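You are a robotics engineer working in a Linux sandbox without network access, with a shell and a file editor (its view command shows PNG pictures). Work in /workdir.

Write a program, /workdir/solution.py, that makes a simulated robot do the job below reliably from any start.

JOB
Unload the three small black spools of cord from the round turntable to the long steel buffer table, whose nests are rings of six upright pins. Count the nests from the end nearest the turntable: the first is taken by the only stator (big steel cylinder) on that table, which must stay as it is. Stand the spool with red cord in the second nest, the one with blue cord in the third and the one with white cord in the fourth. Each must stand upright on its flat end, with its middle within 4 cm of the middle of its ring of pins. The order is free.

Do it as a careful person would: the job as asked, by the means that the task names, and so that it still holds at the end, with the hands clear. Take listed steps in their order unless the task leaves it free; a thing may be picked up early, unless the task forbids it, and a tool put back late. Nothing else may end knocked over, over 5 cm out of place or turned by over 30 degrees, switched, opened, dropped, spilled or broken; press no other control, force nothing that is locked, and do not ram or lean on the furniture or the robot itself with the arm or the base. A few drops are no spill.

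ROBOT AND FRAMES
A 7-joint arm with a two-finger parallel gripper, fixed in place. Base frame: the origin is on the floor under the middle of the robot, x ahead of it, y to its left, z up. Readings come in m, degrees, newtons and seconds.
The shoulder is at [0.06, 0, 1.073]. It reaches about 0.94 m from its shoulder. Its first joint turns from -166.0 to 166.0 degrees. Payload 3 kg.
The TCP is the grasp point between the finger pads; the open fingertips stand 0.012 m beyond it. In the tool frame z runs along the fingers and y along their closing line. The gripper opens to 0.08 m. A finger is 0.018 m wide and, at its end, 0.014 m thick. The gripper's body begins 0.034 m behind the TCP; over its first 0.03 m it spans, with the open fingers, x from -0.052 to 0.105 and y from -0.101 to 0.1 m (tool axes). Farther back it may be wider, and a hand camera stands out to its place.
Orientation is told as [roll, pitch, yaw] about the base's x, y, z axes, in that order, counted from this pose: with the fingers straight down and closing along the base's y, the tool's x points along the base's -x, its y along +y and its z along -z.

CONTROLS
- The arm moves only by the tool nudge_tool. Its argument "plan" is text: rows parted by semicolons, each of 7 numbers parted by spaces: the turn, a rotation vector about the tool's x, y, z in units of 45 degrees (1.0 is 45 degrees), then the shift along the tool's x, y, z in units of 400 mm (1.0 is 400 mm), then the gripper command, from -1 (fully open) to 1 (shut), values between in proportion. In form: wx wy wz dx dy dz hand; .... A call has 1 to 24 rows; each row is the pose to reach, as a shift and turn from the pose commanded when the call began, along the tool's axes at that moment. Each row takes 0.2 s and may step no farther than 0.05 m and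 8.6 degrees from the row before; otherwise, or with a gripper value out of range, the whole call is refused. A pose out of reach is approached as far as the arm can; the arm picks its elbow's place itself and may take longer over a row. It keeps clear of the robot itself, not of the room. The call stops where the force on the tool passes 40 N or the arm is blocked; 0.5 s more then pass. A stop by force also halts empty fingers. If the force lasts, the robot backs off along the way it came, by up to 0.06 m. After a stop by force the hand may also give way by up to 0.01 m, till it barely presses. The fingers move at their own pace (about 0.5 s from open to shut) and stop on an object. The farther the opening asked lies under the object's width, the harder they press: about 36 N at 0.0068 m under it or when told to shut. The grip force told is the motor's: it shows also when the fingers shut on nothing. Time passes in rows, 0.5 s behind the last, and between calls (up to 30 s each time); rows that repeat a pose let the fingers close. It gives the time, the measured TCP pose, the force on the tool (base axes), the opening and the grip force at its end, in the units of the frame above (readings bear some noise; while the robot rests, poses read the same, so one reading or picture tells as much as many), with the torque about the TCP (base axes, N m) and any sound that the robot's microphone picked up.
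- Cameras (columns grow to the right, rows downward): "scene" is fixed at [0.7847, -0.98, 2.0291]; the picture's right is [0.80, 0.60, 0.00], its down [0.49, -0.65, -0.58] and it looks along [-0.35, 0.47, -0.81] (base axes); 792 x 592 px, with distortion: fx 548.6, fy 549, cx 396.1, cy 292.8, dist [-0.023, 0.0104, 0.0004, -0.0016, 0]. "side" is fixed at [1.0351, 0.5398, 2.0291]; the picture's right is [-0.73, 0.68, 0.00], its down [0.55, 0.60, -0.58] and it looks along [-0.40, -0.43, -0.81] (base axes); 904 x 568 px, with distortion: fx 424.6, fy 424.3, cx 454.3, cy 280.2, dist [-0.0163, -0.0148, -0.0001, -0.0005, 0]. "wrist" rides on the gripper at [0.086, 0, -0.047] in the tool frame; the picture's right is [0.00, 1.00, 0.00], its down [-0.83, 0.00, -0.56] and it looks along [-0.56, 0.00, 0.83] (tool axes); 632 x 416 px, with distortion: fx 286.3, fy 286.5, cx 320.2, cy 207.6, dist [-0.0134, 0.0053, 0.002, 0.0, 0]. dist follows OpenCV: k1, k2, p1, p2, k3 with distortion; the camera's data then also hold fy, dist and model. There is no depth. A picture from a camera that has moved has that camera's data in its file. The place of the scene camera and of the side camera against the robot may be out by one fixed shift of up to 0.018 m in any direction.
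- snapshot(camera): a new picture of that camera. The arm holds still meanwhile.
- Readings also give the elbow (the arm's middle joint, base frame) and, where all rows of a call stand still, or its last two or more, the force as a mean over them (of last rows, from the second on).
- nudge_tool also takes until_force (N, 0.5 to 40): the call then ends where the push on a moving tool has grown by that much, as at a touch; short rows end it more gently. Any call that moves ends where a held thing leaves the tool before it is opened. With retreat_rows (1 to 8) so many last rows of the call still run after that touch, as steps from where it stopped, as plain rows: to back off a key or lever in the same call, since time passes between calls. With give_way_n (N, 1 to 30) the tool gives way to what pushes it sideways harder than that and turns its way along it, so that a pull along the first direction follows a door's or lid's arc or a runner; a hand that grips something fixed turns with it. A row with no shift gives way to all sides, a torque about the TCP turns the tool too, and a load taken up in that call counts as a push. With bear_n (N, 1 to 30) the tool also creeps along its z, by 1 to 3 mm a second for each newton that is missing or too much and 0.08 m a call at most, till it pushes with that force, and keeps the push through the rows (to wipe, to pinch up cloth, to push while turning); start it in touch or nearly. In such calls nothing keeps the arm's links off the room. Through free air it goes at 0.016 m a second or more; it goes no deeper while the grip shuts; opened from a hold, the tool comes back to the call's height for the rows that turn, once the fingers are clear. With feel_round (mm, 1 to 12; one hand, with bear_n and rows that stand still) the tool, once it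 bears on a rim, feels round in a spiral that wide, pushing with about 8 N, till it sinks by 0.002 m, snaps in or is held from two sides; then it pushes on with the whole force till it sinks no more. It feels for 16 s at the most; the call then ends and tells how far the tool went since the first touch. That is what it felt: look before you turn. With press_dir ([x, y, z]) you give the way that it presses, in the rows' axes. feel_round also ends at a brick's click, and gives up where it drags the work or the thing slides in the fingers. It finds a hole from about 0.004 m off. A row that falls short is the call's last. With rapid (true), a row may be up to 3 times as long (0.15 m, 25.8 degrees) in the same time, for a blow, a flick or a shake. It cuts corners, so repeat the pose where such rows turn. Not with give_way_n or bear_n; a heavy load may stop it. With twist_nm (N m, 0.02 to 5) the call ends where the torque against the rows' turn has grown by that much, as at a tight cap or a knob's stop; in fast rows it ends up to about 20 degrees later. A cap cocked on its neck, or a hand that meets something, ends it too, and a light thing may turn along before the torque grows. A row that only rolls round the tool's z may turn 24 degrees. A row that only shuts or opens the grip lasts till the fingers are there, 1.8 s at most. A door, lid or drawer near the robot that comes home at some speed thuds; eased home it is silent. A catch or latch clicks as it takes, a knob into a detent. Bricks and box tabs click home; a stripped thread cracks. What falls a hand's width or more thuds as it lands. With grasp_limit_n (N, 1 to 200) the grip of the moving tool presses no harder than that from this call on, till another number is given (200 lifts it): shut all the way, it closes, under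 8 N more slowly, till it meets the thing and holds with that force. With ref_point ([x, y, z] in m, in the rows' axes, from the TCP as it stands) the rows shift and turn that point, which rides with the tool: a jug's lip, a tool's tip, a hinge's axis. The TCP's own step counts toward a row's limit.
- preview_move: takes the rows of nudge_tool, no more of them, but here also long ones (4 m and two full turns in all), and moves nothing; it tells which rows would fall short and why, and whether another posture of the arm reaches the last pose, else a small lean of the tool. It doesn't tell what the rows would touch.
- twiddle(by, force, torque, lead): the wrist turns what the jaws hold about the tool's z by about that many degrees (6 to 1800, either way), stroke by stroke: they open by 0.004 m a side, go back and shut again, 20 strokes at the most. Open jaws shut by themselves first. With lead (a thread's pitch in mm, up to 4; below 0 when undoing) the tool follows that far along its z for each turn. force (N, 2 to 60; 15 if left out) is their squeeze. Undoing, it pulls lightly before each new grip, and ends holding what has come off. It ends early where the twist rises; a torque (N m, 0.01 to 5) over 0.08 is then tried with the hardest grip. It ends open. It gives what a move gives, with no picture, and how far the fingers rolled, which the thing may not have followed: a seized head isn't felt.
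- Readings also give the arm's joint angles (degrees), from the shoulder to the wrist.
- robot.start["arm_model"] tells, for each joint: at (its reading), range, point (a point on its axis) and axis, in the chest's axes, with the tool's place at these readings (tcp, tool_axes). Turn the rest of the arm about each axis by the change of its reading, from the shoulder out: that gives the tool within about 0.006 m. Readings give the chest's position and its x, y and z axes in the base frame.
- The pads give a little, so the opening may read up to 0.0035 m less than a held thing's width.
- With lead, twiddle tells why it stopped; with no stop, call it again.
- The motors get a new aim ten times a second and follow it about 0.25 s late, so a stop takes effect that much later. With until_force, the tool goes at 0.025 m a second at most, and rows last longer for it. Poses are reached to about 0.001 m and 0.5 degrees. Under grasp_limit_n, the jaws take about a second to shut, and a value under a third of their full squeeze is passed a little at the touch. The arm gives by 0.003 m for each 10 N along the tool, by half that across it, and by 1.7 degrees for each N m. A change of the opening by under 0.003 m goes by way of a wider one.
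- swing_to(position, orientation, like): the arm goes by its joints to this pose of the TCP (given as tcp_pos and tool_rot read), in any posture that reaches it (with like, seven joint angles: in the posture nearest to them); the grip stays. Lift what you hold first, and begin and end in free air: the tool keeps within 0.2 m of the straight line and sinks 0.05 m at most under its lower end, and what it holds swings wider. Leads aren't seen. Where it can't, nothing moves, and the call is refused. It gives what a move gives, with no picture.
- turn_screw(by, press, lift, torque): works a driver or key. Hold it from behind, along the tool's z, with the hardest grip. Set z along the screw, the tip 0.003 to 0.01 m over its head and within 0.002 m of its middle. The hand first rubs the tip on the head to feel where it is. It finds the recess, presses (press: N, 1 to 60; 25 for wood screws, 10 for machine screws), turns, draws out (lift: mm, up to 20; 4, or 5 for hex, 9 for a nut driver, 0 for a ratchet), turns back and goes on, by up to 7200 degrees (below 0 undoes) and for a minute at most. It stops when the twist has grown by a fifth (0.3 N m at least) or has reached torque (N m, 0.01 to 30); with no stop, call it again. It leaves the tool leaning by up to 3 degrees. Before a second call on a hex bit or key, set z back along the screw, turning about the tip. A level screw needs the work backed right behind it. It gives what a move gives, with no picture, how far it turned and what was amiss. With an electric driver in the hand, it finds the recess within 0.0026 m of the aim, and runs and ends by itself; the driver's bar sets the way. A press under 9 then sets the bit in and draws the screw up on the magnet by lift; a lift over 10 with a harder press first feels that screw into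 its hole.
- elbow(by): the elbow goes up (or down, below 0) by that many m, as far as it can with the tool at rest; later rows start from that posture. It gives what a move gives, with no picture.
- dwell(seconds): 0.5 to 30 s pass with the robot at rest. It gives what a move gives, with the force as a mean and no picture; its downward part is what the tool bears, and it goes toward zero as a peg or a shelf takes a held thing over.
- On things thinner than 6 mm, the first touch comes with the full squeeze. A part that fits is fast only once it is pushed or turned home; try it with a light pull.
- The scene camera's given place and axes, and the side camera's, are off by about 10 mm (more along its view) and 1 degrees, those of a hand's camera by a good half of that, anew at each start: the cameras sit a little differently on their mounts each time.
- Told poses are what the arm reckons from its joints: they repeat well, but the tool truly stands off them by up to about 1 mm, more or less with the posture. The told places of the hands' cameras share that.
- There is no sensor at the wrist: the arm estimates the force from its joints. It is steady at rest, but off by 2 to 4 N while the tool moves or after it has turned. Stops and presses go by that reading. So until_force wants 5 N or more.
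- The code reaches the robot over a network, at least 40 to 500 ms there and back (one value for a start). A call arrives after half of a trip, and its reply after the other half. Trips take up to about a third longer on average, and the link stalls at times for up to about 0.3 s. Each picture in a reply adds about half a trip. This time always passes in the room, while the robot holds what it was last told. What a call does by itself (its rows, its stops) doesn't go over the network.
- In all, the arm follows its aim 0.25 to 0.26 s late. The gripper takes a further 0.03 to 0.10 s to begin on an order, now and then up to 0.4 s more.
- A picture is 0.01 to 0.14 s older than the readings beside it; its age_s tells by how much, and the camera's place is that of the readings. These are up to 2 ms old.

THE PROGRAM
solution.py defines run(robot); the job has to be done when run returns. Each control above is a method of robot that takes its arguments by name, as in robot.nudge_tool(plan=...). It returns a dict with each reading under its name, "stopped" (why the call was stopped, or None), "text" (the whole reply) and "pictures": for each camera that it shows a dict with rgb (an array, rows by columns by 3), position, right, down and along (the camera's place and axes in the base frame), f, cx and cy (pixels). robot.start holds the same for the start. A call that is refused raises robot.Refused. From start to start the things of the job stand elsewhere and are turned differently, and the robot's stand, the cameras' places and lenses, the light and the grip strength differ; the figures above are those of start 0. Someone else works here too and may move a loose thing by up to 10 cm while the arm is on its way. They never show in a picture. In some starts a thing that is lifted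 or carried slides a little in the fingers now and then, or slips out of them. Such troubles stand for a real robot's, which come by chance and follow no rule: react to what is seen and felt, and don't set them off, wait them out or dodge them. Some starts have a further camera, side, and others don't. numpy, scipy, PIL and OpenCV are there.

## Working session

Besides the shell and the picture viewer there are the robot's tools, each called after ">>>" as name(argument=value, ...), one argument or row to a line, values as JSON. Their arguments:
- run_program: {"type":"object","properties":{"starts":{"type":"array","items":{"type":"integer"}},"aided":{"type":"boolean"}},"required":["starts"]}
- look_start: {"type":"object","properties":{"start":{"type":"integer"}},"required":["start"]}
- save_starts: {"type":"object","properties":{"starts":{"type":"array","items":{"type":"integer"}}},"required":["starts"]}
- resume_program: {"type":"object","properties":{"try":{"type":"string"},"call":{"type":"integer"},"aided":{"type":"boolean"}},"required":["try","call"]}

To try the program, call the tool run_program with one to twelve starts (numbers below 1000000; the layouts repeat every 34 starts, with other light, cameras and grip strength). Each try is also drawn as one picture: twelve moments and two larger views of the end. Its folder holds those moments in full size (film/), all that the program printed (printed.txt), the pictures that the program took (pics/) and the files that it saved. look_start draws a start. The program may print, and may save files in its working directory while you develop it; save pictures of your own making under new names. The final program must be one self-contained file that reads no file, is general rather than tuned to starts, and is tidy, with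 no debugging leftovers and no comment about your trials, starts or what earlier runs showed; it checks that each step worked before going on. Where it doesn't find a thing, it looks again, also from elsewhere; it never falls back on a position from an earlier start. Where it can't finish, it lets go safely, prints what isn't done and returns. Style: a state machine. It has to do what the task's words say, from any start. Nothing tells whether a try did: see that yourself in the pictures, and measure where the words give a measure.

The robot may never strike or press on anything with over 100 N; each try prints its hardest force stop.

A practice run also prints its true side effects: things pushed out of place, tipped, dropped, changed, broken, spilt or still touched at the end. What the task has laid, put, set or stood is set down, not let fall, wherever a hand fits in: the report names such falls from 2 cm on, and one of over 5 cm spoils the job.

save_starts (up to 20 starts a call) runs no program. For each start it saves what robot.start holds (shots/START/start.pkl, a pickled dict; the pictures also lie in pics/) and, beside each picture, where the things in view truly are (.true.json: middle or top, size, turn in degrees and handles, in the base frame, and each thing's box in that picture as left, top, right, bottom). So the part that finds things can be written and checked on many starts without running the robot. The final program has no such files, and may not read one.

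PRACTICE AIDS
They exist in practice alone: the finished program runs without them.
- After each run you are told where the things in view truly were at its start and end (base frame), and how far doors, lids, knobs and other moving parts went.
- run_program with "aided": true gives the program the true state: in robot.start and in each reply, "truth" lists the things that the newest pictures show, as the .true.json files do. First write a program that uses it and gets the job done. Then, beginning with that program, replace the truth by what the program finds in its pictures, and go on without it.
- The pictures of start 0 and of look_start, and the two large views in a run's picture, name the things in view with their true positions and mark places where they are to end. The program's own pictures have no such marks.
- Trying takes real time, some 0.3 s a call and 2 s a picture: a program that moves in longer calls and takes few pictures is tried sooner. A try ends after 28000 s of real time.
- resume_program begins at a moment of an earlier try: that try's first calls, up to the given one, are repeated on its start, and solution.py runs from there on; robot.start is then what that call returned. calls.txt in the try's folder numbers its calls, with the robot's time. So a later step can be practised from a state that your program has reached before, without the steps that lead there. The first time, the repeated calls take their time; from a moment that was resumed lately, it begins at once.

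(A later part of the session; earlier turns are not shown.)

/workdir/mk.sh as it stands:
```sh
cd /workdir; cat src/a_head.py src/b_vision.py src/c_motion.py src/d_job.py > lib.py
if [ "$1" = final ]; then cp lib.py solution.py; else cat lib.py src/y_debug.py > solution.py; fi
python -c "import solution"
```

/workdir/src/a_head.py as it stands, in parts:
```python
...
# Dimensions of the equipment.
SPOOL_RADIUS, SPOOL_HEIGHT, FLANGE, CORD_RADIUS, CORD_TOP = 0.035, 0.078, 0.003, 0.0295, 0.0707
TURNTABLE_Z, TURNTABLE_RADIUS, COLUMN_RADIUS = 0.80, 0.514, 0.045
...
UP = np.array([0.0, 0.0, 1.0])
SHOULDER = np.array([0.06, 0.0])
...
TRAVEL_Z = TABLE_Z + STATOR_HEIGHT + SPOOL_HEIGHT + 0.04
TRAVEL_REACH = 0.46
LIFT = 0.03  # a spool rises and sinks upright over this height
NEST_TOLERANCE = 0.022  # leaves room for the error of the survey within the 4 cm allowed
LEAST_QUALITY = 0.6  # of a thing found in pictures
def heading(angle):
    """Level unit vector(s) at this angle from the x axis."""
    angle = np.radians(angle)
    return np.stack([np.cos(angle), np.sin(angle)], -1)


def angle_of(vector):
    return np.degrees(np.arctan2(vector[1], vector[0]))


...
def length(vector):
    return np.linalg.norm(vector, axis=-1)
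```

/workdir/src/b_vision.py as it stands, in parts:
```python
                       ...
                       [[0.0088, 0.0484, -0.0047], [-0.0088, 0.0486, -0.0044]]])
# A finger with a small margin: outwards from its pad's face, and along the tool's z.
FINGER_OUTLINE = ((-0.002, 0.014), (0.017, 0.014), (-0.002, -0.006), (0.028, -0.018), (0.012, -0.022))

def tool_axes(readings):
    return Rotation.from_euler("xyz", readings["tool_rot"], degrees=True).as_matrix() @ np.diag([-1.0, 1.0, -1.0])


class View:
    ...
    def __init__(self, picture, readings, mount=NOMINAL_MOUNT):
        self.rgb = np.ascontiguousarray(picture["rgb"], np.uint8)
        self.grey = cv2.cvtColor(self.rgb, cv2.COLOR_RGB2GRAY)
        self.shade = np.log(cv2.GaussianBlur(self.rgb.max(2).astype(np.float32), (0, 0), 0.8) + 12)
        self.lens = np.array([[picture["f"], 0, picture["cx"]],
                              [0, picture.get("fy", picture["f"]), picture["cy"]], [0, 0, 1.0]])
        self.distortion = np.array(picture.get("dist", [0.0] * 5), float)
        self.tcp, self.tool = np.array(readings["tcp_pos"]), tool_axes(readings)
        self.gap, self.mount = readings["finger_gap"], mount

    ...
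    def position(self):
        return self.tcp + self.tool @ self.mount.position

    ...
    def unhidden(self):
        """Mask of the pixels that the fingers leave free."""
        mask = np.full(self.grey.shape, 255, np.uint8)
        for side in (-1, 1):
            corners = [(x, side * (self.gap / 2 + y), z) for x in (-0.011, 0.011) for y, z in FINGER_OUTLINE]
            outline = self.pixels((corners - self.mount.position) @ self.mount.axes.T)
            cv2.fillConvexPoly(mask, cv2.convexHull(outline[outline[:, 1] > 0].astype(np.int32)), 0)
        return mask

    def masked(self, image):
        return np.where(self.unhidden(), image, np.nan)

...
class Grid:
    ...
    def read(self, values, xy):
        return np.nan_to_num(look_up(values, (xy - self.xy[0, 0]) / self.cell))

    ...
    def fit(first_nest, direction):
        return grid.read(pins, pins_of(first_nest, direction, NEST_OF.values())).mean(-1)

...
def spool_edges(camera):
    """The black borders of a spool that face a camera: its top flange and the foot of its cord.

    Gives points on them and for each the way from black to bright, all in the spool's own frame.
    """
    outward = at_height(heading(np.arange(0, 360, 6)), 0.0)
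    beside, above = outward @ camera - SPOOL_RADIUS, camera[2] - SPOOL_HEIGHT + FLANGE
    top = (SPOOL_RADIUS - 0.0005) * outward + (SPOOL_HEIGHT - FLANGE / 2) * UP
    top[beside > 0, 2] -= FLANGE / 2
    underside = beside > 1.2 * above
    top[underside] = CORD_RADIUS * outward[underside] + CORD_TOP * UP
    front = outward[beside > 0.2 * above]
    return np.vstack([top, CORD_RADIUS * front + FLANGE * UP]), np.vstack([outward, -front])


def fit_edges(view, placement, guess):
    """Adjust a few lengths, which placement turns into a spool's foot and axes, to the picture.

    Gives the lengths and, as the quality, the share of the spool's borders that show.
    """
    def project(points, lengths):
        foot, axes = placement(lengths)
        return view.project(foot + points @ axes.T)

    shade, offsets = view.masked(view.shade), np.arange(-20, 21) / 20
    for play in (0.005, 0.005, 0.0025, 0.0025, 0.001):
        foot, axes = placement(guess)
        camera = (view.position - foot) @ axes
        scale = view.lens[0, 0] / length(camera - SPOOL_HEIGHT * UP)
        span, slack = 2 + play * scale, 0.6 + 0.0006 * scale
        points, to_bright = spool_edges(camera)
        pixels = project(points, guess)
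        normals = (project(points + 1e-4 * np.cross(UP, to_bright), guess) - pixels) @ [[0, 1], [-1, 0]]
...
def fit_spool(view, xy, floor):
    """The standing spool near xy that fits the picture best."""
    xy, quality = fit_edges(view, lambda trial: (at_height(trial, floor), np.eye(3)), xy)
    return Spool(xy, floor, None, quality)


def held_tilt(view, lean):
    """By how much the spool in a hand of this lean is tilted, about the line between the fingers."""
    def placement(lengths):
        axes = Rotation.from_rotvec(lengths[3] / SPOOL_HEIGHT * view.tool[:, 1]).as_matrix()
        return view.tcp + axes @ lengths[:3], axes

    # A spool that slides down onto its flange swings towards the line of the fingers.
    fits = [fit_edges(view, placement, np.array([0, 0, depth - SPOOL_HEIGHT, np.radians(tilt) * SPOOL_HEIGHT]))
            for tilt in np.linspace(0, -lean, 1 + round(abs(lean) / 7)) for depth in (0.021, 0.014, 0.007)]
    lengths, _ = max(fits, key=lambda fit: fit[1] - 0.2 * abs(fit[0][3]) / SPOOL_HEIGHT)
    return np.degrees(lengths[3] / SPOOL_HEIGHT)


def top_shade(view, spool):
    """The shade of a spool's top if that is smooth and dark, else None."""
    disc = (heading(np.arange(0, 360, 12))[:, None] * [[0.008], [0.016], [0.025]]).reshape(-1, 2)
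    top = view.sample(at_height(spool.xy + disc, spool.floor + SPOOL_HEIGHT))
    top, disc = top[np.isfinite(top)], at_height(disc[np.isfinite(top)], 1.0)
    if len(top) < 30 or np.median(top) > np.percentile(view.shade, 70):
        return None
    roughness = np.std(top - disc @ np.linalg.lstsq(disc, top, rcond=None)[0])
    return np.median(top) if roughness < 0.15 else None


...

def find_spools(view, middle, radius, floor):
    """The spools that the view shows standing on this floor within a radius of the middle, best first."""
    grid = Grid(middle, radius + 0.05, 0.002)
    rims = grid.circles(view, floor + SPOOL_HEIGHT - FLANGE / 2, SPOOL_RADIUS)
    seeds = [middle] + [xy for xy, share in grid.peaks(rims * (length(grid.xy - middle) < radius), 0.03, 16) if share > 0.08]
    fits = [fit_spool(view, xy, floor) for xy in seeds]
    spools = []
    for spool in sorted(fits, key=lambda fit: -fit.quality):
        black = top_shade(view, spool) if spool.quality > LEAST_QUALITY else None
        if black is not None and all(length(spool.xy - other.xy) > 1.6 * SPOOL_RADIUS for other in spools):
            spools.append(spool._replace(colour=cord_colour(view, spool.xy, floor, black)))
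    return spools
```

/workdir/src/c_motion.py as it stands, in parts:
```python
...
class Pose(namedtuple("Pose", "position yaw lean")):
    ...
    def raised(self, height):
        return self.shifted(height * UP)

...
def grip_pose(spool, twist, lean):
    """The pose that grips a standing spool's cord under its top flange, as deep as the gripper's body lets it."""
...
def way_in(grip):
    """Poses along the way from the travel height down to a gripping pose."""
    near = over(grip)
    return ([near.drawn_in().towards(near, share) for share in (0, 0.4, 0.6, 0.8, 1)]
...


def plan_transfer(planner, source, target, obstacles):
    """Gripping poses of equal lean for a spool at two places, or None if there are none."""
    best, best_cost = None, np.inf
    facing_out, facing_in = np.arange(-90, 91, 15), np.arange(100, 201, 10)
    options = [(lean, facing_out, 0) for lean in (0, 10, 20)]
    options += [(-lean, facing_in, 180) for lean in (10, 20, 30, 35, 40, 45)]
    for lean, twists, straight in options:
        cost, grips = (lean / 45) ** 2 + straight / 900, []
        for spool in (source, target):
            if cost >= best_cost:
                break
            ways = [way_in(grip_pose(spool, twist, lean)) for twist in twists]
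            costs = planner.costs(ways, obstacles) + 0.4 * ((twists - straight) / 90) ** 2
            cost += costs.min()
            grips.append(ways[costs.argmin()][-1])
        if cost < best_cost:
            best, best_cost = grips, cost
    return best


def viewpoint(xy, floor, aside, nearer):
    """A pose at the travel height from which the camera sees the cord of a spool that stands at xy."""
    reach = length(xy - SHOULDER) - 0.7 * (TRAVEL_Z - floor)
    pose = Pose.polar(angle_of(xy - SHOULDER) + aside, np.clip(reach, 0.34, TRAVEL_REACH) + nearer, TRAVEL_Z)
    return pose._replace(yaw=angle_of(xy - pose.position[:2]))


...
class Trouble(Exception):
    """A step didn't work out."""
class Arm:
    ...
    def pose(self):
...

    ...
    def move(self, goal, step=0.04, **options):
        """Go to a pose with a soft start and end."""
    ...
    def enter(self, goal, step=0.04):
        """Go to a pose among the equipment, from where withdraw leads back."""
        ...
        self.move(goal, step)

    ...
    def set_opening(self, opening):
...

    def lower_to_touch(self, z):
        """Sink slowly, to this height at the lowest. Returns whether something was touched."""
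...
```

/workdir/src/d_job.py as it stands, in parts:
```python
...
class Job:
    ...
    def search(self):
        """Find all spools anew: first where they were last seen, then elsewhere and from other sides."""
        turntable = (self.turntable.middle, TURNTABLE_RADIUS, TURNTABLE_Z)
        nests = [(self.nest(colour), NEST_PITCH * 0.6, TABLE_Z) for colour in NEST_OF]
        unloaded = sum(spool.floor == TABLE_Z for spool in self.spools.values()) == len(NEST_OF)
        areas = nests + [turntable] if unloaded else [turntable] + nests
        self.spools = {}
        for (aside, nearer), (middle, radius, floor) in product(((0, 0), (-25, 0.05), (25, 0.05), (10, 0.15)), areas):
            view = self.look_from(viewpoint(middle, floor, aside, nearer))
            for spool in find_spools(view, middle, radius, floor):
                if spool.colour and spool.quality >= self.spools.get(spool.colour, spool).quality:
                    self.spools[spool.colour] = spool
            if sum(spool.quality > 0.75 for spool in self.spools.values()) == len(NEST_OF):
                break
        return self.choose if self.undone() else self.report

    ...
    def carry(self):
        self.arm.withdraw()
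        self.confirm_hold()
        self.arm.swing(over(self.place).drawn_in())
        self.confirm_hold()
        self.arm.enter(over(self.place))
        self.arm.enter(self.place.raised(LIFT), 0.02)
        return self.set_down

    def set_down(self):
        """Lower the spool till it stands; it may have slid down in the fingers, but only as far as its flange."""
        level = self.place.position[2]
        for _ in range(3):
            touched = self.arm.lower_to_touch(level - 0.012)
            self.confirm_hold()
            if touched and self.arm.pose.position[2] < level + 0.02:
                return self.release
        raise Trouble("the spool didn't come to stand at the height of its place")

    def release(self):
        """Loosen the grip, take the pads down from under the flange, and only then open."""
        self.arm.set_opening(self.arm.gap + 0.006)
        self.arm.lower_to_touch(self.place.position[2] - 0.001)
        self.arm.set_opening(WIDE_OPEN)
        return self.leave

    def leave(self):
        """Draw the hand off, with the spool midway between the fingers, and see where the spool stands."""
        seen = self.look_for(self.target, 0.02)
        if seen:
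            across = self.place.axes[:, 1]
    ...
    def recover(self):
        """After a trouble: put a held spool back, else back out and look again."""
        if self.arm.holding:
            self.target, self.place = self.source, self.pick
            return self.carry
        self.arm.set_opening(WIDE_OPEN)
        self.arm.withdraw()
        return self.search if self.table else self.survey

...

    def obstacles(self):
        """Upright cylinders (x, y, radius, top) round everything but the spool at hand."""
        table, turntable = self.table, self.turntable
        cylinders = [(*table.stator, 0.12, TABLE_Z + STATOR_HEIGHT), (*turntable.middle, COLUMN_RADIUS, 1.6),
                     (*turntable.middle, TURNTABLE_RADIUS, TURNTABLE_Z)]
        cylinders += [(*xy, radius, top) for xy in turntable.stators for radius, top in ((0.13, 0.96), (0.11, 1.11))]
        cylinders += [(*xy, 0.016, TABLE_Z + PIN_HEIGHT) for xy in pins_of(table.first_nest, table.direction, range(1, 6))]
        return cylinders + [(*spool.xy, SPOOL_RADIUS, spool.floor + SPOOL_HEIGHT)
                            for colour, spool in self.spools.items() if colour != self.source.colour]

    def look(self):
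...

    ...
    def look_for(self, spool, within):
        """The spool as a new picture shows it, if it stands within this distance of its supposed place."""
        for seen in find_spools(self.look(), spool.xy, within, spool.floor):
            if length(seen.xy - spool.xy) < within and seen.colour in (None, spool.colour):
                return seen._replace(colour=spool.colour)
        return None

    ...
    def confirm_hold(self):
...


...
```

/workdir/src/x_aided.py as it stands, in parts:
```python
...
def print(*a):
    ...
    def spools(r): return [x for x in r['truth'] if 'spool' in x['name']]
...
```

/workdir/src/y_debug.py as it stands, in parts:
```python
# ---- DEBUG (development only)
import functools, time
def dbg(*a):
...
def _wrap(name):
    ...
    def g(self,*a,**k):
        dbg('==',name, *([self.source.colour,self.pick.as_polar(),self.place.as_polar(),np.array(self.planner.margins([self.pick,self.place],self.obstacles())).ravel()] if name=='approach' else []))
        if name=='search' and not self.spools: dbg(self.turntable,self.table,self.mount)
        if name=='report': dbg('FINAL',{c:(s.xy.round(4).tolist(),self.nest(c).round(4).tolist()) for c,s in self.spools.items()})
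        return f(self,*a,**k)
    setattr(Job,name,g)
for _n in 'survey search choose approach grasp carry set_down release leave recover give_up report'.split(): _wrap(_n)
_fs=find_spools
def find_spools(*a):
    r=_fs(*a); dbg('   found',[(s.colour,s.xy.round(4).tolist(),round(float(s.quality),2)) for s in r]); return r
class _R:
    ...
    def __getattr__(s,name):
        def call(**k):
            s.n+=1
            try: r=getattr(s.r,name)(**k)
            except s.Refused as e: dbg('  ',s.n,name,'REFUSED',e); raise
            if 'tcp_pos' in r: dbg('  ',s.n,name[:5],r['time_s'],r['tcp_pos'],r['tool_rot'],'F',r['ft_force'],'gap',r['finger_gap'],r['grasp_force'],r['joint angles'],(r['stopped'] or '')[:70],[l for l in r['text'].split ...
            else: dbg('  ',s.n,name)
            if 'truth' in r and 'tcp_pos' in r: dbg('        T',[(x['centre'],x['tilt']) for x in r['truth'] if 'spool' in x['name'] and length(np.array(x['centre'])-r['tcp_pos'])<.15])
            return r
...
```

```bash
cd /workdir && cat > ed.py <<'E'
def sub(f,*pairs):
    s=open('/workdir/src/'+f).read()
    for a,b in zip(pairs[::2],pairs[1::2]):
        if isinstance(a,tuple): i=s.index(a[0]); j=s.index(a[1],i+1); s=s[:i]+b+s[j:]
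        else: assert s.count(a)==1,(s.count(a),a); s=s.replace(a,b)
    open('/workdir/src/'+f,'w').write(s)
E
python - <<'E'
from ed import sub
sub('a_head.py',"SPOOL_RADIUS, SPOOL_HEIGHT, FLANGE, CORD_RADIUS, CORD_TOP = 0.035, 0.078, 0.003, 0.0295, 0.0707",
"SPOOL_RADIUS, SPOOL_HEIGHT, CORD_RADIUS = 0.035, 0.078, 0.0295\nFLANGE, FLANGE_ROOT = 0.003, 0.0073  # a flange's thickness at its rim and at the cord")
sub('b_vision.py',"CORD_TOP * UP","(SPOOL_HEIGHT - FLANGE_ROOT) * UP","front + FLANGE * UP","front + FLANGE_ROOT * UP",
"def fit_edges(view, placement, guess):","def fit_edges(view, shade, placement, guess):",
"    shade, offsets = view.masked(view.shade), np.arange(-20, 21) / 20","    offsets = np.arange(-20, 21) / 20",
"fit_edges(view, lambda","fit_edges(view, view.masked(view.shade), lambda",
("    # A spool that slides","def top_shade"),'''    fits = [fit_edges(view, view.shade, placement, np.array([0, 0, depth - SPOOL_HEIGHT, tilt * SPOOL_HEIGHT]))
            for tilt in np.radians(np.linspace(0, -lean, 1 + round(abs(lean) / 7))) for depth in (0.021, 0.014, 0.007)]
    lengths, _ = max(fits, key=lambda fit: fit[1] - 0.2 * abs(fit[0][3]) / SPOOL_HEIGHT)
    return np.clip(np.degrees(lengths[3] / SPOOL_HEIGHT), *sorted((0, -lean)))


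''',
'''is tilted, about the line between the fingers."""''','''has tilted, about the line between the fingers.

    A spool that slides down onto its flange swings from upright towards the fingers' direction.
    """''',
'''        self.gap, self.mount = readings["finger_gap"], mount''','''        self.mount = mount''',
"that the fingers leave free","that the open fingers leave free","side * (self.gap / 2 + y)","side * y",
("# A finger with a small","\n\n\ndef tool_axes"),'''# An open finger with a small margin: y and z in the tool frame.
FINGER_OUTLINE = ((0.038, 0.014), (0.057, 0.014), (0.038, -0.006), (0.068, -0.018), (0.052, -0.022))''',
"def find_spools(view, middle, radius, floor):","def find_spools(view, middle, radius, floor, least_quality=LEAST_QUALITY):","spool.quality > LEAST_QUALITY","spool.quality > least_quality")
sub('c_motion.py',("def plan_transfer","def viewpoint"),'''def best_grip(planner, spool, lean, obstacles):
    """The roomiest gripping pose of this lean, and its cost, which is infinite if it can't be used."""
    straight, twists = (180, np.arange(100, 211, 10)) if lean < -5 else (0, np.arange(-90, 91, 15))
    grips = [grip_pose(spool, twist, lean) for twist in twists]
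    costs = planner.costs([way_in(grip) for grip in grips], obstacles) + 0.4 * ((twists - straight) / 90) ** 2
    return grips[costs.argmin()], costs.min()


def plan_transfer(planner, source, target, obstacles):
    """Gripping poses of equal lean for a spool at two places, or None if there are none."""
    best, best_cost = None, np.inf
    for lean in (0, 10, 20, -10, -20, -30, -35, -40, -45):
        cost = (lean / 45) ** 2 + 0.2 * (lean < 0)
        if cost < best_cost:
            grips, costs = zip(*(best_grip(planner, spool, lean, obstacles) for spool in (source, target)))
            if cost + sum(costs) < best_cost:
                best, best_cost = grips, cost + sum(costs)
    return best


''')
sub('d_job.py',("        self.arm.enter(self.place.raised(LIFT), 0.02)","    def release"),'''        self.arm.enter(self.place.raised(LIFT), 0.02)
        return self.check_hold

    def check_hold(self):
        """See whether the spool still hangs upright."""
        self.confirm_hold()
        tilt = held_tilt(self.look(), self.place.lean)
        if abs(tilt) < MOST_TILT:
            return self.set_down
        print(f"The {self.source.colour} spool has tilted in the fingers by {abs(tilt):.0f} degrees.")
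        return self.redirect([self.target] + self.spare_places(), self.place.lean + tilt)

    def set_down(self):
        """Lower the spool till two touches in a row show that it stands."""
        for _ in range(5):
            before = self.arm.pose.position[2]
            touched = self.arm.lower_to_touch(self.place.position[2] - 0.012)
            self.confirm_hold()
            height = self.arm.pose.position[2]
            if touched and before - height < 0.002 and height < self.place.position[2] + LIFT - 0.005:
                return self.release
        raise Trouble("the spool didn't come to stand at the height of its place")

''',
'''            self.target, self.place = self.source, self.pick
            return self.carry
''','''            return self.redirect([self.source] + self.spare_places(), self.place.lean)
''',
"    def obstacles(self):",'''    def other_spools(self):
        return [spool for colour, spool in self.spools.items() if colour != self.source.colour]

    def spare_places(self):
        """Free places on the near side of the turntable, where the spool at hand can be gripped anew."""
        middle = self.turntable.middle
        spots = middle + (TURNTABLE_RADIUS - 0.085) * heading(angle_of(SHOULDER - middle) + np.arange(-40, 41, 8))
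        return [self.source._replace(xy=xy, floor=TURNTABLE_Z) for xy in spots
                if length(self.turntable.stators - xy).min() > 0.25
                and all(length(spool.xy - xy) > 0.12 for spool in self.other_spools())]

    def redirect(self, places, lean):
        """Send the held spool, which is upright at this lean, to the best of these places; the first is preferred."""
        grips, costs = zip(*(best_grip(self.planner, place, lean, self.obstacles()) for place in places))
        best = 0 if np.isfinite(costs[0]) else np.argmin(costs)
        self.target, self.place = places[best], grips[best]
        return self.carry if np.isfinite(costs[best]) else self.give_up

    def obstacles(self):''',
'''spool.floor + SPOOL_HEIGHT)
                            for colour, spool in self.spools.items() if colour != self.source.colour]''','''spool.floor + SPOOL_HEIGHT) for spool in self.other_spools()]''',
"spool.xy, within, spool.floor):","spool.xy, within, spool.floor, 0.75 * LEAST_QUALITY):")
sub('a_head.py',"LIFT = 0.03 ","LIFT = 0.035 ","NEST_TOL","MOST_TILT = 8  # of a spool that is set down\nNEST_TOL")
sub('y_debug.py',"carry set_down","carry check_hold set_down",
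"        return f(self,*a,**k)\n","        _S[0]=name; pickle.dump(tuple(self.mount),open('mount.pkl','wb'))\n        if name=='check_hold' and INJECT and self.source.colour not in _I and abs(self.place.lean)>5:\n            _I.add(self.source.colour); self.arm.move(self.place.raised(LIFT+.01)); self.arm.set_opening(.0605); self.arm.set_opening(0); self.arm.move(self.place.raised(LIFT))\n        return f(self,*a,**k)\n",
"import functools, time","import functools, time, pickle\nINJECT=True\n_S=[None,None];_L=[];_I=set()",
"            else: dbg('  ',s.n,name)\n","            else: dbg('  ',s.n,name,'#',len(_L)); _L.append((_S[0],r.get('truth'),_S[1])); pickle.dump(_L,open('log.pkl','wb'))\n            if 'tcp_pos' in r: _S[1]=r['text']\n",
"def find_spools(*a):","def held_tilt(*a,_f=held_tilt):\n    r=_f(*a); dbg('   tilt',r); return r\ndef find_spools(*a):")
E
sh mk.sh
```

```text
(no output)
```

>>> run_program(
  starts=[10,11,0,2],
  aided=true,
)

```text
start 10: the program ran to its end; ended at 441 s after 273 calls; force stops 0; side effects: spool tipped; picture: runs/007_start10/film.png
truly, at the start (base frame, m): lacing cord spool middle [0.359, 0.643, 0.839], turned -77.0 degrees; buffer table second nest top [0.454, -0.228, 1.0], turned 45.0 degrees; lacing cord spool middle [0.137, 0.804, 0.839], turned 101.0 degrees; buffer table third nest top [0.238, -0.443, 1.0], turned 45.0 degrees; lacing cord spool middle [0.432, 0.782, 0.839], turned -81.0 degrees; buffer table fourth nest top [0.022, -0.659, 1.0], turned 45.0 degrees; stator middle [0.669, -0.012, 1.152], turned 33.0 degrees
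truly, at the end (base frame, m): lacing cord spool middle [0.459, -0.221, 1.039], turned -171.0 degrees; buffer table second nest top [0.454, -0.228, 1.0], turned 45.0 degrees; lacing cord spool middle [0.242, -0.443, 1.035], turned -106.0 degrees; buffer table third nest top [0.238, -0.443, 1.0], turned 45.0 degrees; lacing cord spool middle [0.432, 0.782, 0.839], turned -81.0 degrees; buffer table fourth nest top [0.022, -0.659, 1.0], turned 45.0 degrees; stator middle [0.669, -0.012, 1.152], turned 33.0 degrees
truly, parts that move: rotary table turns from 0 (shut) to 360 (open) degrees: 0 at the start, 0 to 0 on the way, -0 at the end
check_hold: the blue spool is not in the hand
search: the arm fell short of a pose
search: the arm fell short of a pose
search: the arm fell short of a pose
search: the arm fell short of a pose
search: the arm fell short of a pose
search: the arm fell short of a pose
Not done: the blue spool was not seen standing in nest 3.
Not done: the white spool was not seen standing in nest 4.

start 11: the program ran to its end; ended at 223 s after 110 calls; force stops 0; side effects: none; picture: runs/007_start11/film.png
truly, at the start (base frame, m): lacing cord spool middle [0.451, 0.399, 0.839], turned 157.0 degrees; buffer table second nest top [0.454, -0.369, 1.0], turned 45.0 degrees; lacing cord spool middle [0.206, 0.499, 0.839], turned -32.0 degrees; buffer table third nest top [0.238, -0.585, 1.0], turned 45.0 degrees; lacing cord spool middle [0.481, 0.653, 0.839], turned 4.0 degrees; buffer table fourth nest top [0.023, -0.8, 1.0], turned 45.0 degrees; stator middle [0.669, -0.153, 1.152], turned 33.0 degrees
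truly, at the end (base frame, m): lacing cord spool middle [0.454, -0.361, 1.039], turned 84.0 degrees; buffer table second nest top [0.454, -0.369, 1.0], turned 45.0 degrees; lacing cord spool middle [0.238, -0.577, 1.039], turned -134.0 degrees; buffer table third nest top [0.238, -0.585, 1.0], turned 45.0 degrees; lacing cord spool middle [0.025, -0.792, 1.039], turned -107.0 degrees; buffer table fourth nest top [0.023, -0.8, 1.0], turned 45.0 degrees; stator middle [0.669, -0.153, 1.152], turned 33.0 degrees
truly, parts that move: rotary table turns from 0 (shut) to 360 (open) degrees: 0 at the start, 0 to 0 on the way, 0 at the end
Done: all three spools stand in their nests.

start 0: the program ran to its end; ended at 250 s after 126 calls; force stops 0; side effects: lacing cord spool was let fall 3 cm into its place; picture: runs/007_start0/film.png
truly, at the start (base frame, m): lacing cord spool middle [0.682, 0.352, 0.839], turned 71.0 degrees; buffer table second nest top [0.666, -0.44, 1.0], turned 45.0 degrees; lacing cord spool middle [0.545, 0.468, 0.839], turned 67.0 degrees; buffer table third nest top [0.45, -0.656, 1.0], turned 45.0 degrees; lacing cord spool middle [0.728, 0.588, 0.839], turned 52.0 degrees; buffer table fourth nest top [0.235, -0.871, 1.0], turned 45.0 degrees; stator middle [0.841, -0.296, 1.152], turned 138.0 degrees
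truly, at the end (base frame, m): lacing cord spool middle [0.663, -0.432, 1.039], turned 88.0 degrees; buffer table second nest top [0.666, -0.44, 1.0], turned 45.0 degrees; lacing cord spool middle [0.444, -0.663, 1.039], turned -50.0 degrees; buffer table third nest top [0.45, -0.656, 1.0], turned 45.0 degrees; lacing cord spool middle [0.229, -0.862, 1.039], turned -25.0 degrees; buffer table fourth nest top [0.235, -0.871, 1.0], turned 45.0 degrees; stator middle [0.841, -0.296, 1.152], turned 138.0 degrees
truly, parts that move: rotary table turns from 0 (shut) to 360 (open) degrees: 0 at the start, 0 to 0 on the way, -0 at the end
The red spool is not where it was seen; looking again.
check_hold: the blue spool is not in the hand
Done: all three spools stand in their nests.

start 2: the program ran to its end; ended at 306 s after 166 calls; force stops 0; side effects: none; picture: runs/007_start2/film.png
truly, at the start (base frame, m): lacing cord spool middle [0.484, 0.491, 0.839], turned 157.0 degrees; buffer table second nest top [0.454, -0.298, 1.0], turned 45.0 degrees; lacing cord spool middle [0.218, 0.566, 0.839], turned -164.0 degrees; buffer table third nest top [0.238, -0.514, 1.0], turned 45.0 degrees; lacing cord spool middle [0.467, 0.753, 0.839], turned -95.0 degrees; buffer table fourth nest top [0.023, -0.73, 1.0], turned 45.0 degrees; stator middle [0.718, -0.195, 1.152], turned 61.0 degrees
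truly, at the end (base frame, m): lacing cord spool middle [0.459, -0.283, 1.039], turned 161.0 degrees; buffer table second nest top [0.454, -0.298, 1.0], turned 45.0 degrees; lacing cord spool middle [0.241, -0.508, 1.039], turned 36.0 degrees; buffer table third nest top [0.238, -0.514, 1.0], turned 45.0 degrees; lacing cord spool middle [0.027, -0.721, 1.039], turned 104.0 degrees; buffer table fourth nest top [0.023, -0.73, 1.0], turned 45.0 degrees; stator middle [0.718, -0.195, 1.152], turned 61.0 degrees
truly, parts that move: rotary table turns from 0 (shut) to 360 (open) degrees: 0 at the start, 0 to 0 on the way, -0 at the end
check_hold: the white spool is not in the hand
Done: all three spools stand in their nests.
```

```bash
cd /workdir && c(){ sed -E 's/\[(-?[0-9.]+, ){6}-?[0-9.]+\]//; s/the force on the tool changed.*//' | cut -c1-170; }; for s in 10 11 0 2; do echo "#### $s"; grep -E '^== (approach|check_hold)|tilt |gap 0.060|gap 0.059' -A1 runs/007_start$s/log.txt | grep -E 'approach|tilt|T \[\(|gap 0.060|gap 0.059' | c; done; grep -B4 -m2 '== recover' runs/007_start10/log.txt | tail -5 | cut -c1-200
```

```text
#### 10
== approach red [65.0032  0.7078  0.854   0.      0.    ] [-29.0887   0.4537   1.054    0.       0.    ] [ 0.041   0.0273  0.0994  0.3082 56.2431 36.2646]
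   tilt 0.0
== approach blue [ 84.4819   0.803    0.854  190.0237 -10.    ] [-67.3207   0.4711   1.054  139.8507 -10.    ] [ 0.0313  0.0323  0.0378  0.3219 17.2715 33.6011]
   63 nudge 110.1 [0.2417, -0.4345, 1.0995] [0.2, 9.7, 72.8] F [-1.1, -1.3, -0.6] gap 0.0605 0.1   
        T [([0.242, -0.443, 1.035], 90)]
#### 11
== approach red [45.4078  0.5569  0.854   0.      0.    ] [-42.5581   0.5331   1.054   15.       0.    ] [ 0.041   0.0275  0.2503  0.2363 48.0717 51.0724]
   tilt 0.0
== approach blue [73.5181  0.5181  0.854   0.      0.    ] [-72.906    0.6031   1.054   45.       0.    ] [ 0.041   0.0276  0.289   0.1711 40.0741 66.1504]
   tilt 0.0
== approach white [ 57.2422   0.7711   0.8561 129.7858 -20.    ] [-92.7029   0.7897   1.0561 169.9526 -20.    ] [ 0.0362  0.0275  0.0743  0.0653 49.6876 42.155 ]
   91 nudge 185.2 [0.0225, -0.7897, 1.1009] [0.1, 20.0, 77.3] F [0.3, -1.2, -3.7] gap 0.0605 0.1   
        T [([0.021, -0.792, 1.075], 2)]
   tilt 1.7486724444358739
#### 0
== approach red [29.3901  0.7122  0.854  15.0398 10.    ] [-35.6162   0.7415   1.054   15.0382  10.    ] [ 0.0262  0.0092  0.1277  0.0764 59.2825 68.4326]
== approach red [ 33.0843   0.633    0.854  109.8375 -10.    ] [-35.6285   0.7415   1.054  200.0505 -10.    ] [ 0.0405  0.0204  0.1835  0.0754 63.1079  6.456 ]
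   tilt 0.03467437620916902
== approach blue [ 43.7862   0.669    0.854  180.     -10.    ] [-59.027    0.7544   1.054  180.     -10.    ] [ 0.041   0.0268  0.1722  0.0653 29.0176 29.    ]
   74 nudge 142.7 [0.4476, -0.6471, 1.0987] [-0.2, 10.0, 120.5] F [0.3, -1.1, -0.4] gap 0.0603 0.0   
        T [([0.449, -0.661, 1.039], 0)]
== approach white [ 41.5377   0.8822   0.861  149.7474 -45.    ] [-78.6268   0.874    1.061  180.     -45.    ] [ 0.0261  0.0175  0.0178  0.0502 30.6152 28.9879]
   106 nudge 211.6 [0.2328, -0.8567, 1.1056] [-0.1, 45.0, 101.3] F [-0.6, -2.0, -2.6] gap 0.0605 0.5   
        T [([0.232, -0.858, 1.08], 12)]
   tilt 0.0
#### 2
== approach red [49.1763  0.6464  0.854   0.     10.    ] [-36.3012   0.4897   1.054   90.2235  10.    ] [ 0.0128  0.0193  0.1947  0.2745 59.1221 43.0192]
   57 nudge 99.2 [0.4551, -0.2898, 1.0989] [-0.1, -9.7, 53.8] F [-0.8, 0.0, -3.2] gap 0.0607 0.0   
        T [([0.459, -0.285, 1.071], 4)]
   tilt -0.9309834250344573
== approach blue [74.2613  0.5875  0.854   0.      0.    ] [-70.2472   0.537    1.054  -15.       0.    ] [ 0.041   0.0275  0.2197  0.2326 54.7186 51.871 ]
   tilt 0.0
== approach white [ 61.6706   0.8491   0.8589 169.9356 -30.    ] [-92.3148   0.719    1.0589 139.7183 -30.    ] [ 0.0229  0.0254  0.0436  0.1371 39.235  74.5718]
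   119 nudge 217.6 [0.0305, -0.7179, 1.1043] [-0.1, 29.9, 47.7] F [2.2, -1.3, 1.2] gap 0.0605 0.0   
        T [([0.008, -0.739, 1.039], 0)]
== approach white [-93.8926   0.7375   1.054  149.9258 -10.    ] [-92.5701   0.7214   1.054  169.9737 -10.    ] [ 0.028   0.0294  0.0763  0.0965 62.6723 40.4161]
   tilt 0.7646668509010648
        T []
   101 swing_to REFUSED it found no way there; nothing moved
   102 nudge 177.0 [0.5394, 0.2638, 1.4208] [0.4, -0.4, -4.4] F [-0.9, -2.0, 0.9] gap 0.08 0.1 [25.0, 21.6, 7.3, 32.9, -3.2, 125.0, 34.4]  
        T []
== recover
```

```bash
cd /workdir && python - <<'E'
from ed import sub
sub('y_debug.py',"INJECT=True","INJECT=False")
sub('c_motion.py',"def viewpoint(xy, floor, aside, nearer):","def viewpoint(xy, floor, aside):"," + nearer, TRAVEL_Z)",", TRAVEL_Z)")
sub('d_job.py',"for (aside, nearer), (middle, radius, floor) in product(((0, 0), (-25, 0.05), (25, 0.05), (10, 0.15)), areas):","for aside, (middle, radius, floor) in product((0, -25, 25), areas):","aside, nearer))","aside))")
E
sh mk.sh; cat > ana.py <<'E'
import sys,glob,re,ast,numpy as np,geo
for d in sorted(glob.glob(sys.argv[1]),key=lambda d:(d.split('_')[0],int(d.split('start')[1].split('_')[0]))):
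    L=open(d+'/log.txt').read().split('\n'); out=[]; st=None; ref=None; last=None; q=[]
    for n,l in enumerate(L):
        if l.startswith('=='):
            st=l.split()[1]
            if st=='approach': w=l.replace('[',' ').replace(']',' ').split(); out.append('%s L%d r%d/%d'%(w[2][0],float(w[7]),float(w[13])*1e3,float(w[14])*1e3)); ref=None
            if st in('recover','give_up'): out.append(st.upper())
        elif 'REFUSED' in l: out.append('ref')
        elif l.startswith('   tilt') and abs(float(l.split()[1]))>3: out.append('tilt%.0f'%float(l.split()[1]))
        elif l.startswith('   found') and st in('approach','leave'):
            f=ast.literal_eval(l[9:]); 
            if not f or f[0][2]<.7: out.append('%s:q%s'%(st[0],f and f[0][2]))
        elif ' gap ' in l:
            b=[ast.literal_eval(x) for x in re.findall(r'\[[-0-9., ]+\]',l)]; gap=float(l.split(' gap ')[1].split()[0]); last=b
            if st=='grasp' and not .056<gap<.0595: out.append('gap%.1f'%(gap*1e3))
        elif l.startswith('        T [(') and st in('grasp','carry'):
            c,t=min(ast.literal_eval(l[10:]),key=lambda x:np.linalg.norm(np.array(x[0])-last[0])); dz=c[2]-last[0][2]
            if ref is None: ref=(dz,t)
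            if abs(dz-ref[0])>.003 or abs(t-ref[1])>3: out.append('SLIDE%d,t%d@z%.2f'%((ref[0]-dz)*1e3,t,last[0][2])); ref=(dz,t)
    print(d[5:],' '.join(out))
E
```

```text
(no output)
```

>>> run_program(
  starts=[18,19,20,21,22,23,24,25,26,27,28,29],
  aided=true,
)

```text
start 18: the program ran to its end; ended at 213 s after 112 calls; force stops 0; side effects: none; picture: runs/008_start18/film.png
truly, at the start (base frame, m): lacing cord spool middle [0.513, 0.611, 0.839], turned -122.0 degrees; buffer table second nest top [0.525, -0.228, 1.0], turned 45.0 degrees; lacing cord spool middle [0.232, 0.82, 0.839], turned 115.0 degrees; buffer table third nest top [0.309, -0.443, 1.0], turned 45.0 degrees; lacing cord spool middle [0.438, 0.743, 0.839], turned -171.0 degrees; buffer table fourth nest top [0.093, -0.659, 1.0], turned 45.0 degrees; stator middle [0.783, -0.093, 1.152], turned 103.0 degrees
truly, at the end (base frame, m): lacing cord spool middle [0.525, -0.221, 1.039], turned 176.0 degrees; buffer table second nest top [0.525, -0.228, 1.0], turned 45.0 degrees; lacing cord spool middle [0.307, -0.441, 1.039], turned -42.0 degrees; buffer table third nest top [0.309, -0.443, 1.0], turned 45.0 degrees; lacing cord spool middle [0.092, -0.654, 1.039], turned 20.0 degrees; buffer table fourth nest top [0.093, -0.659, 1.0], turned 45.0 degrees; stator middle [0.783, -0.093, 1.152], turned 103.0 degrees
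truly, parts that move: rotary table turns from 0 (shut) to 360 (open) degrees: 0 at the start, 0 to 0 on the way, 0 at the end
The white spool has tilted in the fingers by 10 degrees.
Done: all three spools stand in their nests.

start 19: the program ran to its end; ended at 227 s after 132 calls; force stops 0; side effects: none; picture: runs/008_start19/film.png
truly, at the start (base frame, m): lacing cord spool middle [0.564, 0.401, 0.839], turned -132.0 degrees; buffer table second nest top [0.525, -0.369, 1.0], turned 45.0 degrees; lacing cord spool middle [0.316, 0.523, 0.839], turned -142.0 degrees; buffer table third nest top [0.309, -0.585, 1.0], turned 45.0 degrees; lacing cord spool middle [0.544, 0.699, 0.839], turned 34.0 degrees; buffer table fourth nest top [0.093, -0.8, 1.0], turned 45.0 degrees; stator middle [0.698, -0.233, 1.152], turned -41.0 degrees
truly, at the end (base frame, m): lacing cord spool middle [0.524, -0.36, 1.039], turned -134.0 degrees; buffer table second nest top [0.525, -0.369, 1.0], turned 45.0 degrees; lacing cord spool middle [0.311, -0.581, 1.039], turned 58.0 degrees; buffer table third nest top [0.309, -0.585, 1.0], turned 45.0 degrees; lacing cord spool middle [0.094, -0.797, 1.039], turned -109.0 degrees; buffer table fourth nest top [0.093, -0.8, 1.0], turned 45.0 degrees; stator middle [0.698, -0.233, 1.152], turned -41.0 degrees
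truly, parts that move: rotary table turns from 0 (shut) to 360 (open) degrees: 0 at the start, 0 to 0 on the way, -0 at the end
Done: all three spools stand in their nests.

start 20: the program ran to its end; ended at 243 s after 107 calls; force stops 0; side effects: none; picture: runs/008_start20/film.png
truly, at the start (base frame, m): lacing cord spool middle [0.401, 0.566, 0.839], turned -137.0 degrees; buffer table second nest top [0.454, -0.298, 1.0], turned 45.0 degrees; lacing cord spool middle [0.298, 0.607, 0.839], turned 91.0 degrees; buffer table third nest top [0.238, -0.514, 1.0], turned 45.0 degrees; lacing cord spool middle [0.476, 0.747, 0.839], turned -92.0 degrees; buffer table fourth nest top [0.022, -0.73, 1.0], turned 45.0 degrees; stator middle [0.716, -0.164, 1.152], turned -150.0 degrees
truly, at the end (base frame, m): lacing cord spool middle [0.459, -0.292, 1.039], turned 97.0 degrees; buffer table second nest top [0.454, -0.298, 1.0], turned 45.0 degrees; lacing cord spool middle [0.24, -0.508, 1.039], turned -63.0 degrees; buffer table third nest top [0.238, -0.514, 1.0], turned 45.0 degrees; lacing cord spool middle [0.026, -0.723, 1.039], turned 89.0 degrees; buffer table fourth nest top [0.022, -0.73, 1.0], turned 45.0 degrees; stator middle [0.716, -0.164, 1.152], turned -150.0 degrees
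truly, parts that move: rotary table turns from 0 (shut) to 360 (open) degrees: 0 at the start, 0 to 0 on the way, -0 at the end
Done: all three spools stand in their nests.

start 21: the program ran to its end; ended at 194 s after 106 calls; force stops 0; side effects: none; picture: runs/008_start21/film.png
truly, at the start (base frame, m): lacing cord spool middle [0.539, 0.433, 0.839], turned -58.0 degrees; buffer table second nest top [0.525, -0.369, 1.0], turned 45.0 degrees; lacing cord spool middle [0.306, 0.486, 0.839], turned 122.0 degrees; buffer table third nest top [0.309, -0.585, 1.0], turned 45.0 degrees; lacing cord spool middle [0.507, 0.641, 0.839], turned 75.0 degrees; buffer table fourth nest top [0.093, -0.8, 1.0], turned 45.0 degrees; stator middle [0.704, -0.221, 1.152], turned -85.0 degrees
truly, at the end (base frame, m): lacing cord spool middle [0.526, -0.357, 1.039], turned -47.0 degrees; buffer table second nest top [0.525, -0.369, 1.0], turned 45.0 degrees; lacing cord spool middle [0.31, -0.576, 1.039], turned -48.0 degrees; buffer table third nest top [0.309, -0.585, 1.0], turned 45.0 degrees; lacing cord spool middle [0.095, -0.791, 1.039], turned -78.0 degrees; buffer table fourth nest top [0.093, -0.8, 1.0], turned 45.0 degrees; stator middle [0.704, -0.221, 1.152], turned -85.0 degrees
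truly, parts that move: rotary table turns from 0 (shut) to 360 (open) degrees: 0 at the start, 0 to 0 on the way, -0 at the end
Done: all three spools stand in their nests.

start 22: the program ran to its end; ended at 252 s after 107 calls; force stops 0; side effects: none; picture: runs/008_start22/film.png
truly, at the start (base frame, m): lacing cord spool middle [0.396, 0.594, 0.839], turned 45.0 degrees; buffer table second nest top [0.419, -0.263, 1.0], turned 45.0 degrees; lacing cord spool middle [0.163, 0.696, 0.839], turned -76.0 degrees; buffer table third nest top [0.203, -0.479, 1.0], turned 45.0 degrees; lacing cord spool middle [0.427, 0.794, 0.839], turned 40.0 degrees; buffer table fourth nest top [-0.013, -0.694, 1.0], turned 45.0 degrees; stator middle [0.539, 0.018, 1.152], turned 117.0 degrees
truly, at the end (base frame, m): lacing cord spool middle [0.423, -0.255, 1.039], turned 24.0 degrees; buffer table second nest top [0.419, -0.263, 1.0], turned 45.0 degrees; lacing cord spool middle [0.207, -0.473, 1.039], turned 175.0 degrees; buffer table third nest top [0.203, -0.479, 1.0], turned 45.0 degrees; lacing cord spool middle [-0.008, -0.689, 1.039], turned -135.0 degrees; buffer table fourth nest top [-0.013, -0.694, 1.0], turned 45.0 degrees; stator middle [0.539, 0.018, 1.152], turned 117.0 degrees
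truly, parts that move: rotary table turns from 0 (shut) to 360 (open) degrees: 0 at the start, 0 to 0 on the way, -0 at the end
Done: all three spools stand in their nests.

start 23: the program ran to its end; ended at 212 s after 108 calls; force stops 0; side effects: none; picture: runs/008_start23/film.png
truly, at the start (base frame, m): lacing cord spool middle [0.484, 0.584, 0.839], turned -133.0 degrees; buffer table second nest top [0.525, -0.298, 1.0], turned 45.0 degrees; lacing cord spool middle [0.235, 0.683, 0.839], turned 76.0 degrees; buffer table third nest top [0.309, -0.514, 1.0], turned 45.0 degrees; lacing cord spool middle [0.535, 0.741, 0.839], turned -56.0 degrees; buffer table fourth nest top [0.093, -0.73, 1.0], turned 45.0 degrees; stator middle [0.66, -0.115, 1.152], turned -167.0 degrees
truly, at the end (base frame, m): lacing cord spool middle [0.524, -0.292, 1.039], turned -114.0 degrees; buffer table second nest top [0.525, -0.298, 1.0], turned 45.0 degrees; lacing cord spool middle [0.307, -0.509, 1.039], turned -79.0 degrees; buffer table third nest top [0.309, -0.514, 1.0], turned 45.0 degrees; lacing cord spool middle [0.093, -0.722, 1.039], turned 139.0 degrees; buffer table fourth nest top [0.093, -0.73, 1.0], turned 45.0 degrees; stator middle [0.66, -0.115, 1.152], turned -167.0 degrees
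truly, parts that move: rotary table turns from 0 (shut) to 360 (open) degrees: 0 at the start, 0 to 0 on the way, 0 at the end
Done: all three spools stand in their nests.

start 24: the program ran to its end; ended at 256 s after 116 calls; force stops 0; side effects: none; picture: runs/008_start24/film.png
truly, at the start (base frame, m): lacing cord spool middle [0.474, 0.519, 0.839], turned -83.0 degrees; buffer table second nest top [0.525, -0.369, 1.0], turned 45.0 degrees; lacing cord spool middle [0.27, 0.511, 0.839], turned 82.0 degrees; buffer table third nest top [0.309, -0.585, 1.0], turned 45.0 degrees; lacing cord spool middle [0.494, 0.663, 0.839], turned 9.0 degrees; buffer table fourth nest top [0.093, -0.8, 1.0], turned 45.0 degrees; stator middle [0.666, -0.181, 1.152], turned -81.0 degrees
truly, at the end (base frame, m): lacing cord spool middle [0.525, -0.36, 1.039], turned -83.0 degrees; buffer table second nest top [0.525, -0.369, 1.0], turned 45.0 degrees; lacing cord spool middle [0.309, -0.576, 1.039], turned -93.0 degrees; buffer table third nest top [0.309, -0.585, 1.0], turned 45.0 degrees; lacing cord spool middle [0.095, -0.791, 1.039], turned -165.0 degrees; buffer table fourth nest top [0.093, -0.8, 1.0], turned 45.0 degrees; stator middle [0.666, -0.181, 1.152], turned -81.0 degrees
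truly, parts that move: rotary table turns from 0 (shut) to 360 (open) degrees: 0 at the start, 0 to 0 on the way, 0 at the end
Done: all three spools stand in their nests.

start 25: the program ran to its end; ended at 218 s after 122 calls; force stops 0; side effects: none; picture: runs/008_start25/film.png
truly, at the start (base frame, m): lacing cord spool middle [0.48, 0.638, 0.839], turned 138.0 degrees; buffer table second nest top [0.489, -0.263, 1.0], turned 45.0 degrees; lacing cord spool middle [0.236, 0.74, 0.839], turned 143.0 degrees; buffer table third nest top [0.274, -0.479, 1.0], turned 45.0 degrees; lacing cord spool middle [0.51, 0.74, 0.839], turned -34.0 degrees; buffer table fourth nest top [0.058, -0.694, 1.0], turned 45.0 degrees; stator middle [0.622, 0.007, 1.152], turned 177.0 degrees
truly, at the end (base frame, m): lacing cord spool middle [0.493, -0.263, 1.039], turned 32.0 degrees; buffer table second nest top [0.489, -0.263, 1.0], turned 45.0 degrees; lacing cord spool middle [0.279, -0.474, 1.039], turned -8.0 degrees; buffer table third nest top [0.274, -0.479, 1.0], turned 45.0 degrees; lacing cord spool middle [0.059, -0.684, 1.039], turned 178.0 degrees; stator middle [0.622, 0.007, 1.152], turned 177.0 degrees
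truly, parts that move: rotary table turns from 0 (shut) to 360 (open) degrees: 0 at the start, 0 to 0 on the way, 0 at the end
The blue spool is not where it was seen; looking again.
Done: all three spools stand in their nests.

start 26: the program ran to its end; ended at 208 s after 106 calls; force stops 0; side effects: none; picture: runs/008_start26/film.png
truly, at the start (base frame, m): lacing cord spool middle [0.443, 0.461, 0.839], turned -126.0 degrees; buffer table second nest top [0.454, -0.369, 1.0], turned 45.0 degrees; lacing cord spool middle [0.255, 0.502, 0.839], turned -105.0 degrees; buffer table third nest top [0.238, -0.585, 1.0], turned 45.0 degrees; lacing cord spool middle [0.377, 0.592, 0.839], turned 48.0 degrees; buffer table fourth nest top [0.023, -0.8, 1.0], turned 45.0 degrees; stator middle [0.656, -0.071, 1.152], turned 88.0 degrees
truly, at the end (base frame, m): lacing cord spool middle [0.458, -0.362, 1.039], turned -143.0 degrees; buffer table second nest top [0.454, -0.369, 1.0], turned 45.0 degrees; lacing cord spool middle [0.242, -0.578, 1.039], turned 158.0 degrees; buffer table third nest top [0.238, -0.585, 1.0], turned 45.0 degrees; lacing cord spool middle [0.026, -0.792, 1.039], turned -116.0 degrees; buffer table fourth nest top [0.023, -0.8, 1.0], turned 45.0 degrees; stator middle [0.656, -0.071, 1.152], turned 88.0 degrees
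truly, parts that move: rotary table turns from 0 (shut) to 360 (open) degrees: 0 at the start, 0 to 0 on the way, 0 at the end
Done: all three spools stand in their nests.

start 27: the program ran to its end; ended at 203 s after 108 calls; force stops 0; side effects: none; picture: runs/008_start27/film.png
truly, at the start (base frame, m): lacing cord spool middle [0.456, 0.586, 0.839], turned -69.0 degrees; buffer table second nest top [0.419, -0.192, 1.0], turned 45.0 degrees; lacing cord spool middle [0.133, 0.851, 0.839], turned 113.0 degrees; buffer table third nest top [0.203, -0.408, 1.0], turned 45.0 degrees; lacing cord spool middle [0.379, 0.816, 0.839], turned 80.0 degrees; buffer table fourth nest top [-0.013, -0.624, 1.0], turned 45.0 degrees; stator middle [0.637, 0.018, 1.152], turned 16.0 degrees
truly, at the end (base frame, m): lacing cord spool middle [0.428, -0.192, 1.039], turned 161.0 degrees; buffer table second nest top [0.419, -0.192, 1.0], turned 45.0 degrees; lacing cord spool middle [0.208, -0.403, 1.039], turned -105.0 degrees; buffer table third nest top [0.203, -0.408, 1.0], turned 45.0 degrees; lacing cord spool middle [-0.009, -0.616, 1.039], turned -104.0 degrees; buffer table fourth nest top [-0.013, -0.624, 1.0], turned 45.0 degrees; stator middle [0.637, 0.018, 1.152], turned 16.0 degrees
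truly, parts that move: rotary table turns from 0 (shut) to 360 (open) degrees: 0 at the start, 0 to 0 on the way, -0 at the end
Done: all three spools stand in their nests.

start 28: the program ran to its end; ended at 201 s after 106 calls; force stops 0; side effects: none; picture: runs/008_start28/film.png
truly, at the start (base frame, m): lacing cord spool middle [0.393, 0.671, 0.839], turned 69.0 degrees; buffer table second nest top [0.454, -0.228, 1.0], turned 45.0 degrees; lacing cord spool middle [0.173, 0.726, 0.839], turned 71.0 degrees; buffer table third nest top [0.238, -0.443, 1.0], turned 45.0 degrees; lacing cord spool middle [0.446, 0.8, 0.839], turned -61.0 degrees; buffer table fourth nest top [0.022, -0.659, 1.0], turned 45.0 degrees; stator middle [0.747, 0.08, 1.152], turned 62.0 degrees
truly, at the end (base frame, m): lacing cord spool middle [0.455, -0.221, 1.039], turned -8.0 degrees; buffer table second nest top [0.454, -0.228, 1.0], turned 45.0 degrees; lacing cord spool middle [0.239, -0.435, 1.039], turned -118.0 degrees; buffer table third nest top [0.238, -0.443, 1.0], turned 45.0 degrees; lacing cord spool middle [0.024, -0.651, 1.039], turned 122.0 degrees; buffer table fourth nest top [0.022, -0.659, 1.0], turned 45.0 degrees; stator middle [0.747, 0.08, 1.152], turned 62.0 degrees
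truly, parts that move: rotary table turns from 0 (shut) to 360 (open) degrees: 0 at the start, 0 to 0 on the way, 0 at the end
Done: all three spools stand in their nests.

start 29: the program ran to its end; ended at 209 s after 107 calls; force stops 0; side effects: none; picture: runs/008_start29/film.png
truly, at the start (base frame, m): lacing cord spool middle [0.418, 0.596, 0.839], turned 74.0 degrees; buffer table second nest top [0.454, -0.298, 1.0], turned 45.0 degrees; lacing cord spool middle [0.208, 0.588, 0.839], turned 178.0 degrees; buffer table third nest top [0.238, -0.514, 1.0], turned 45.0 degrees; lacing cord spool middle [0.474, 0.718, 0.839], turned -113.0 degrees; buffer table fourth nest top [0.023, -0.73, 1.0], turned 45.0 degrees; stator middle [0.572, -0.009, 1.152], turned -156.0 degrees
truly, at the end (base frame, m): lacing cord spool middle [0.455, -0.29, 1.039], turned 53.0 degrees; buffer table second nest top [0.454, -0.298, 1.0], turned 45.0 degrees; lacing cord spool middle [0.239, -0.508, 1.039], turned 16.0 degrees; buffer table third nest top [0.238, -0.514, 1.0], turned 45.0 degrees; lacing cord spool middle [0.024, -0.723, 1.039], turned 135.0 degrees; buffer table fourth nest top [0.023, -0.73, 1.0], turned 45.0 degrees; stator middle [0.572, -0.009, 1.152], turned -156.0 degrees
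truly, parts that move: rotary table turns from 0 (shut) to 360 (open) degrees: 0 at the start, 0 to 0 on the way, 0 at the end
Done: all three spools stand in their nests.
```

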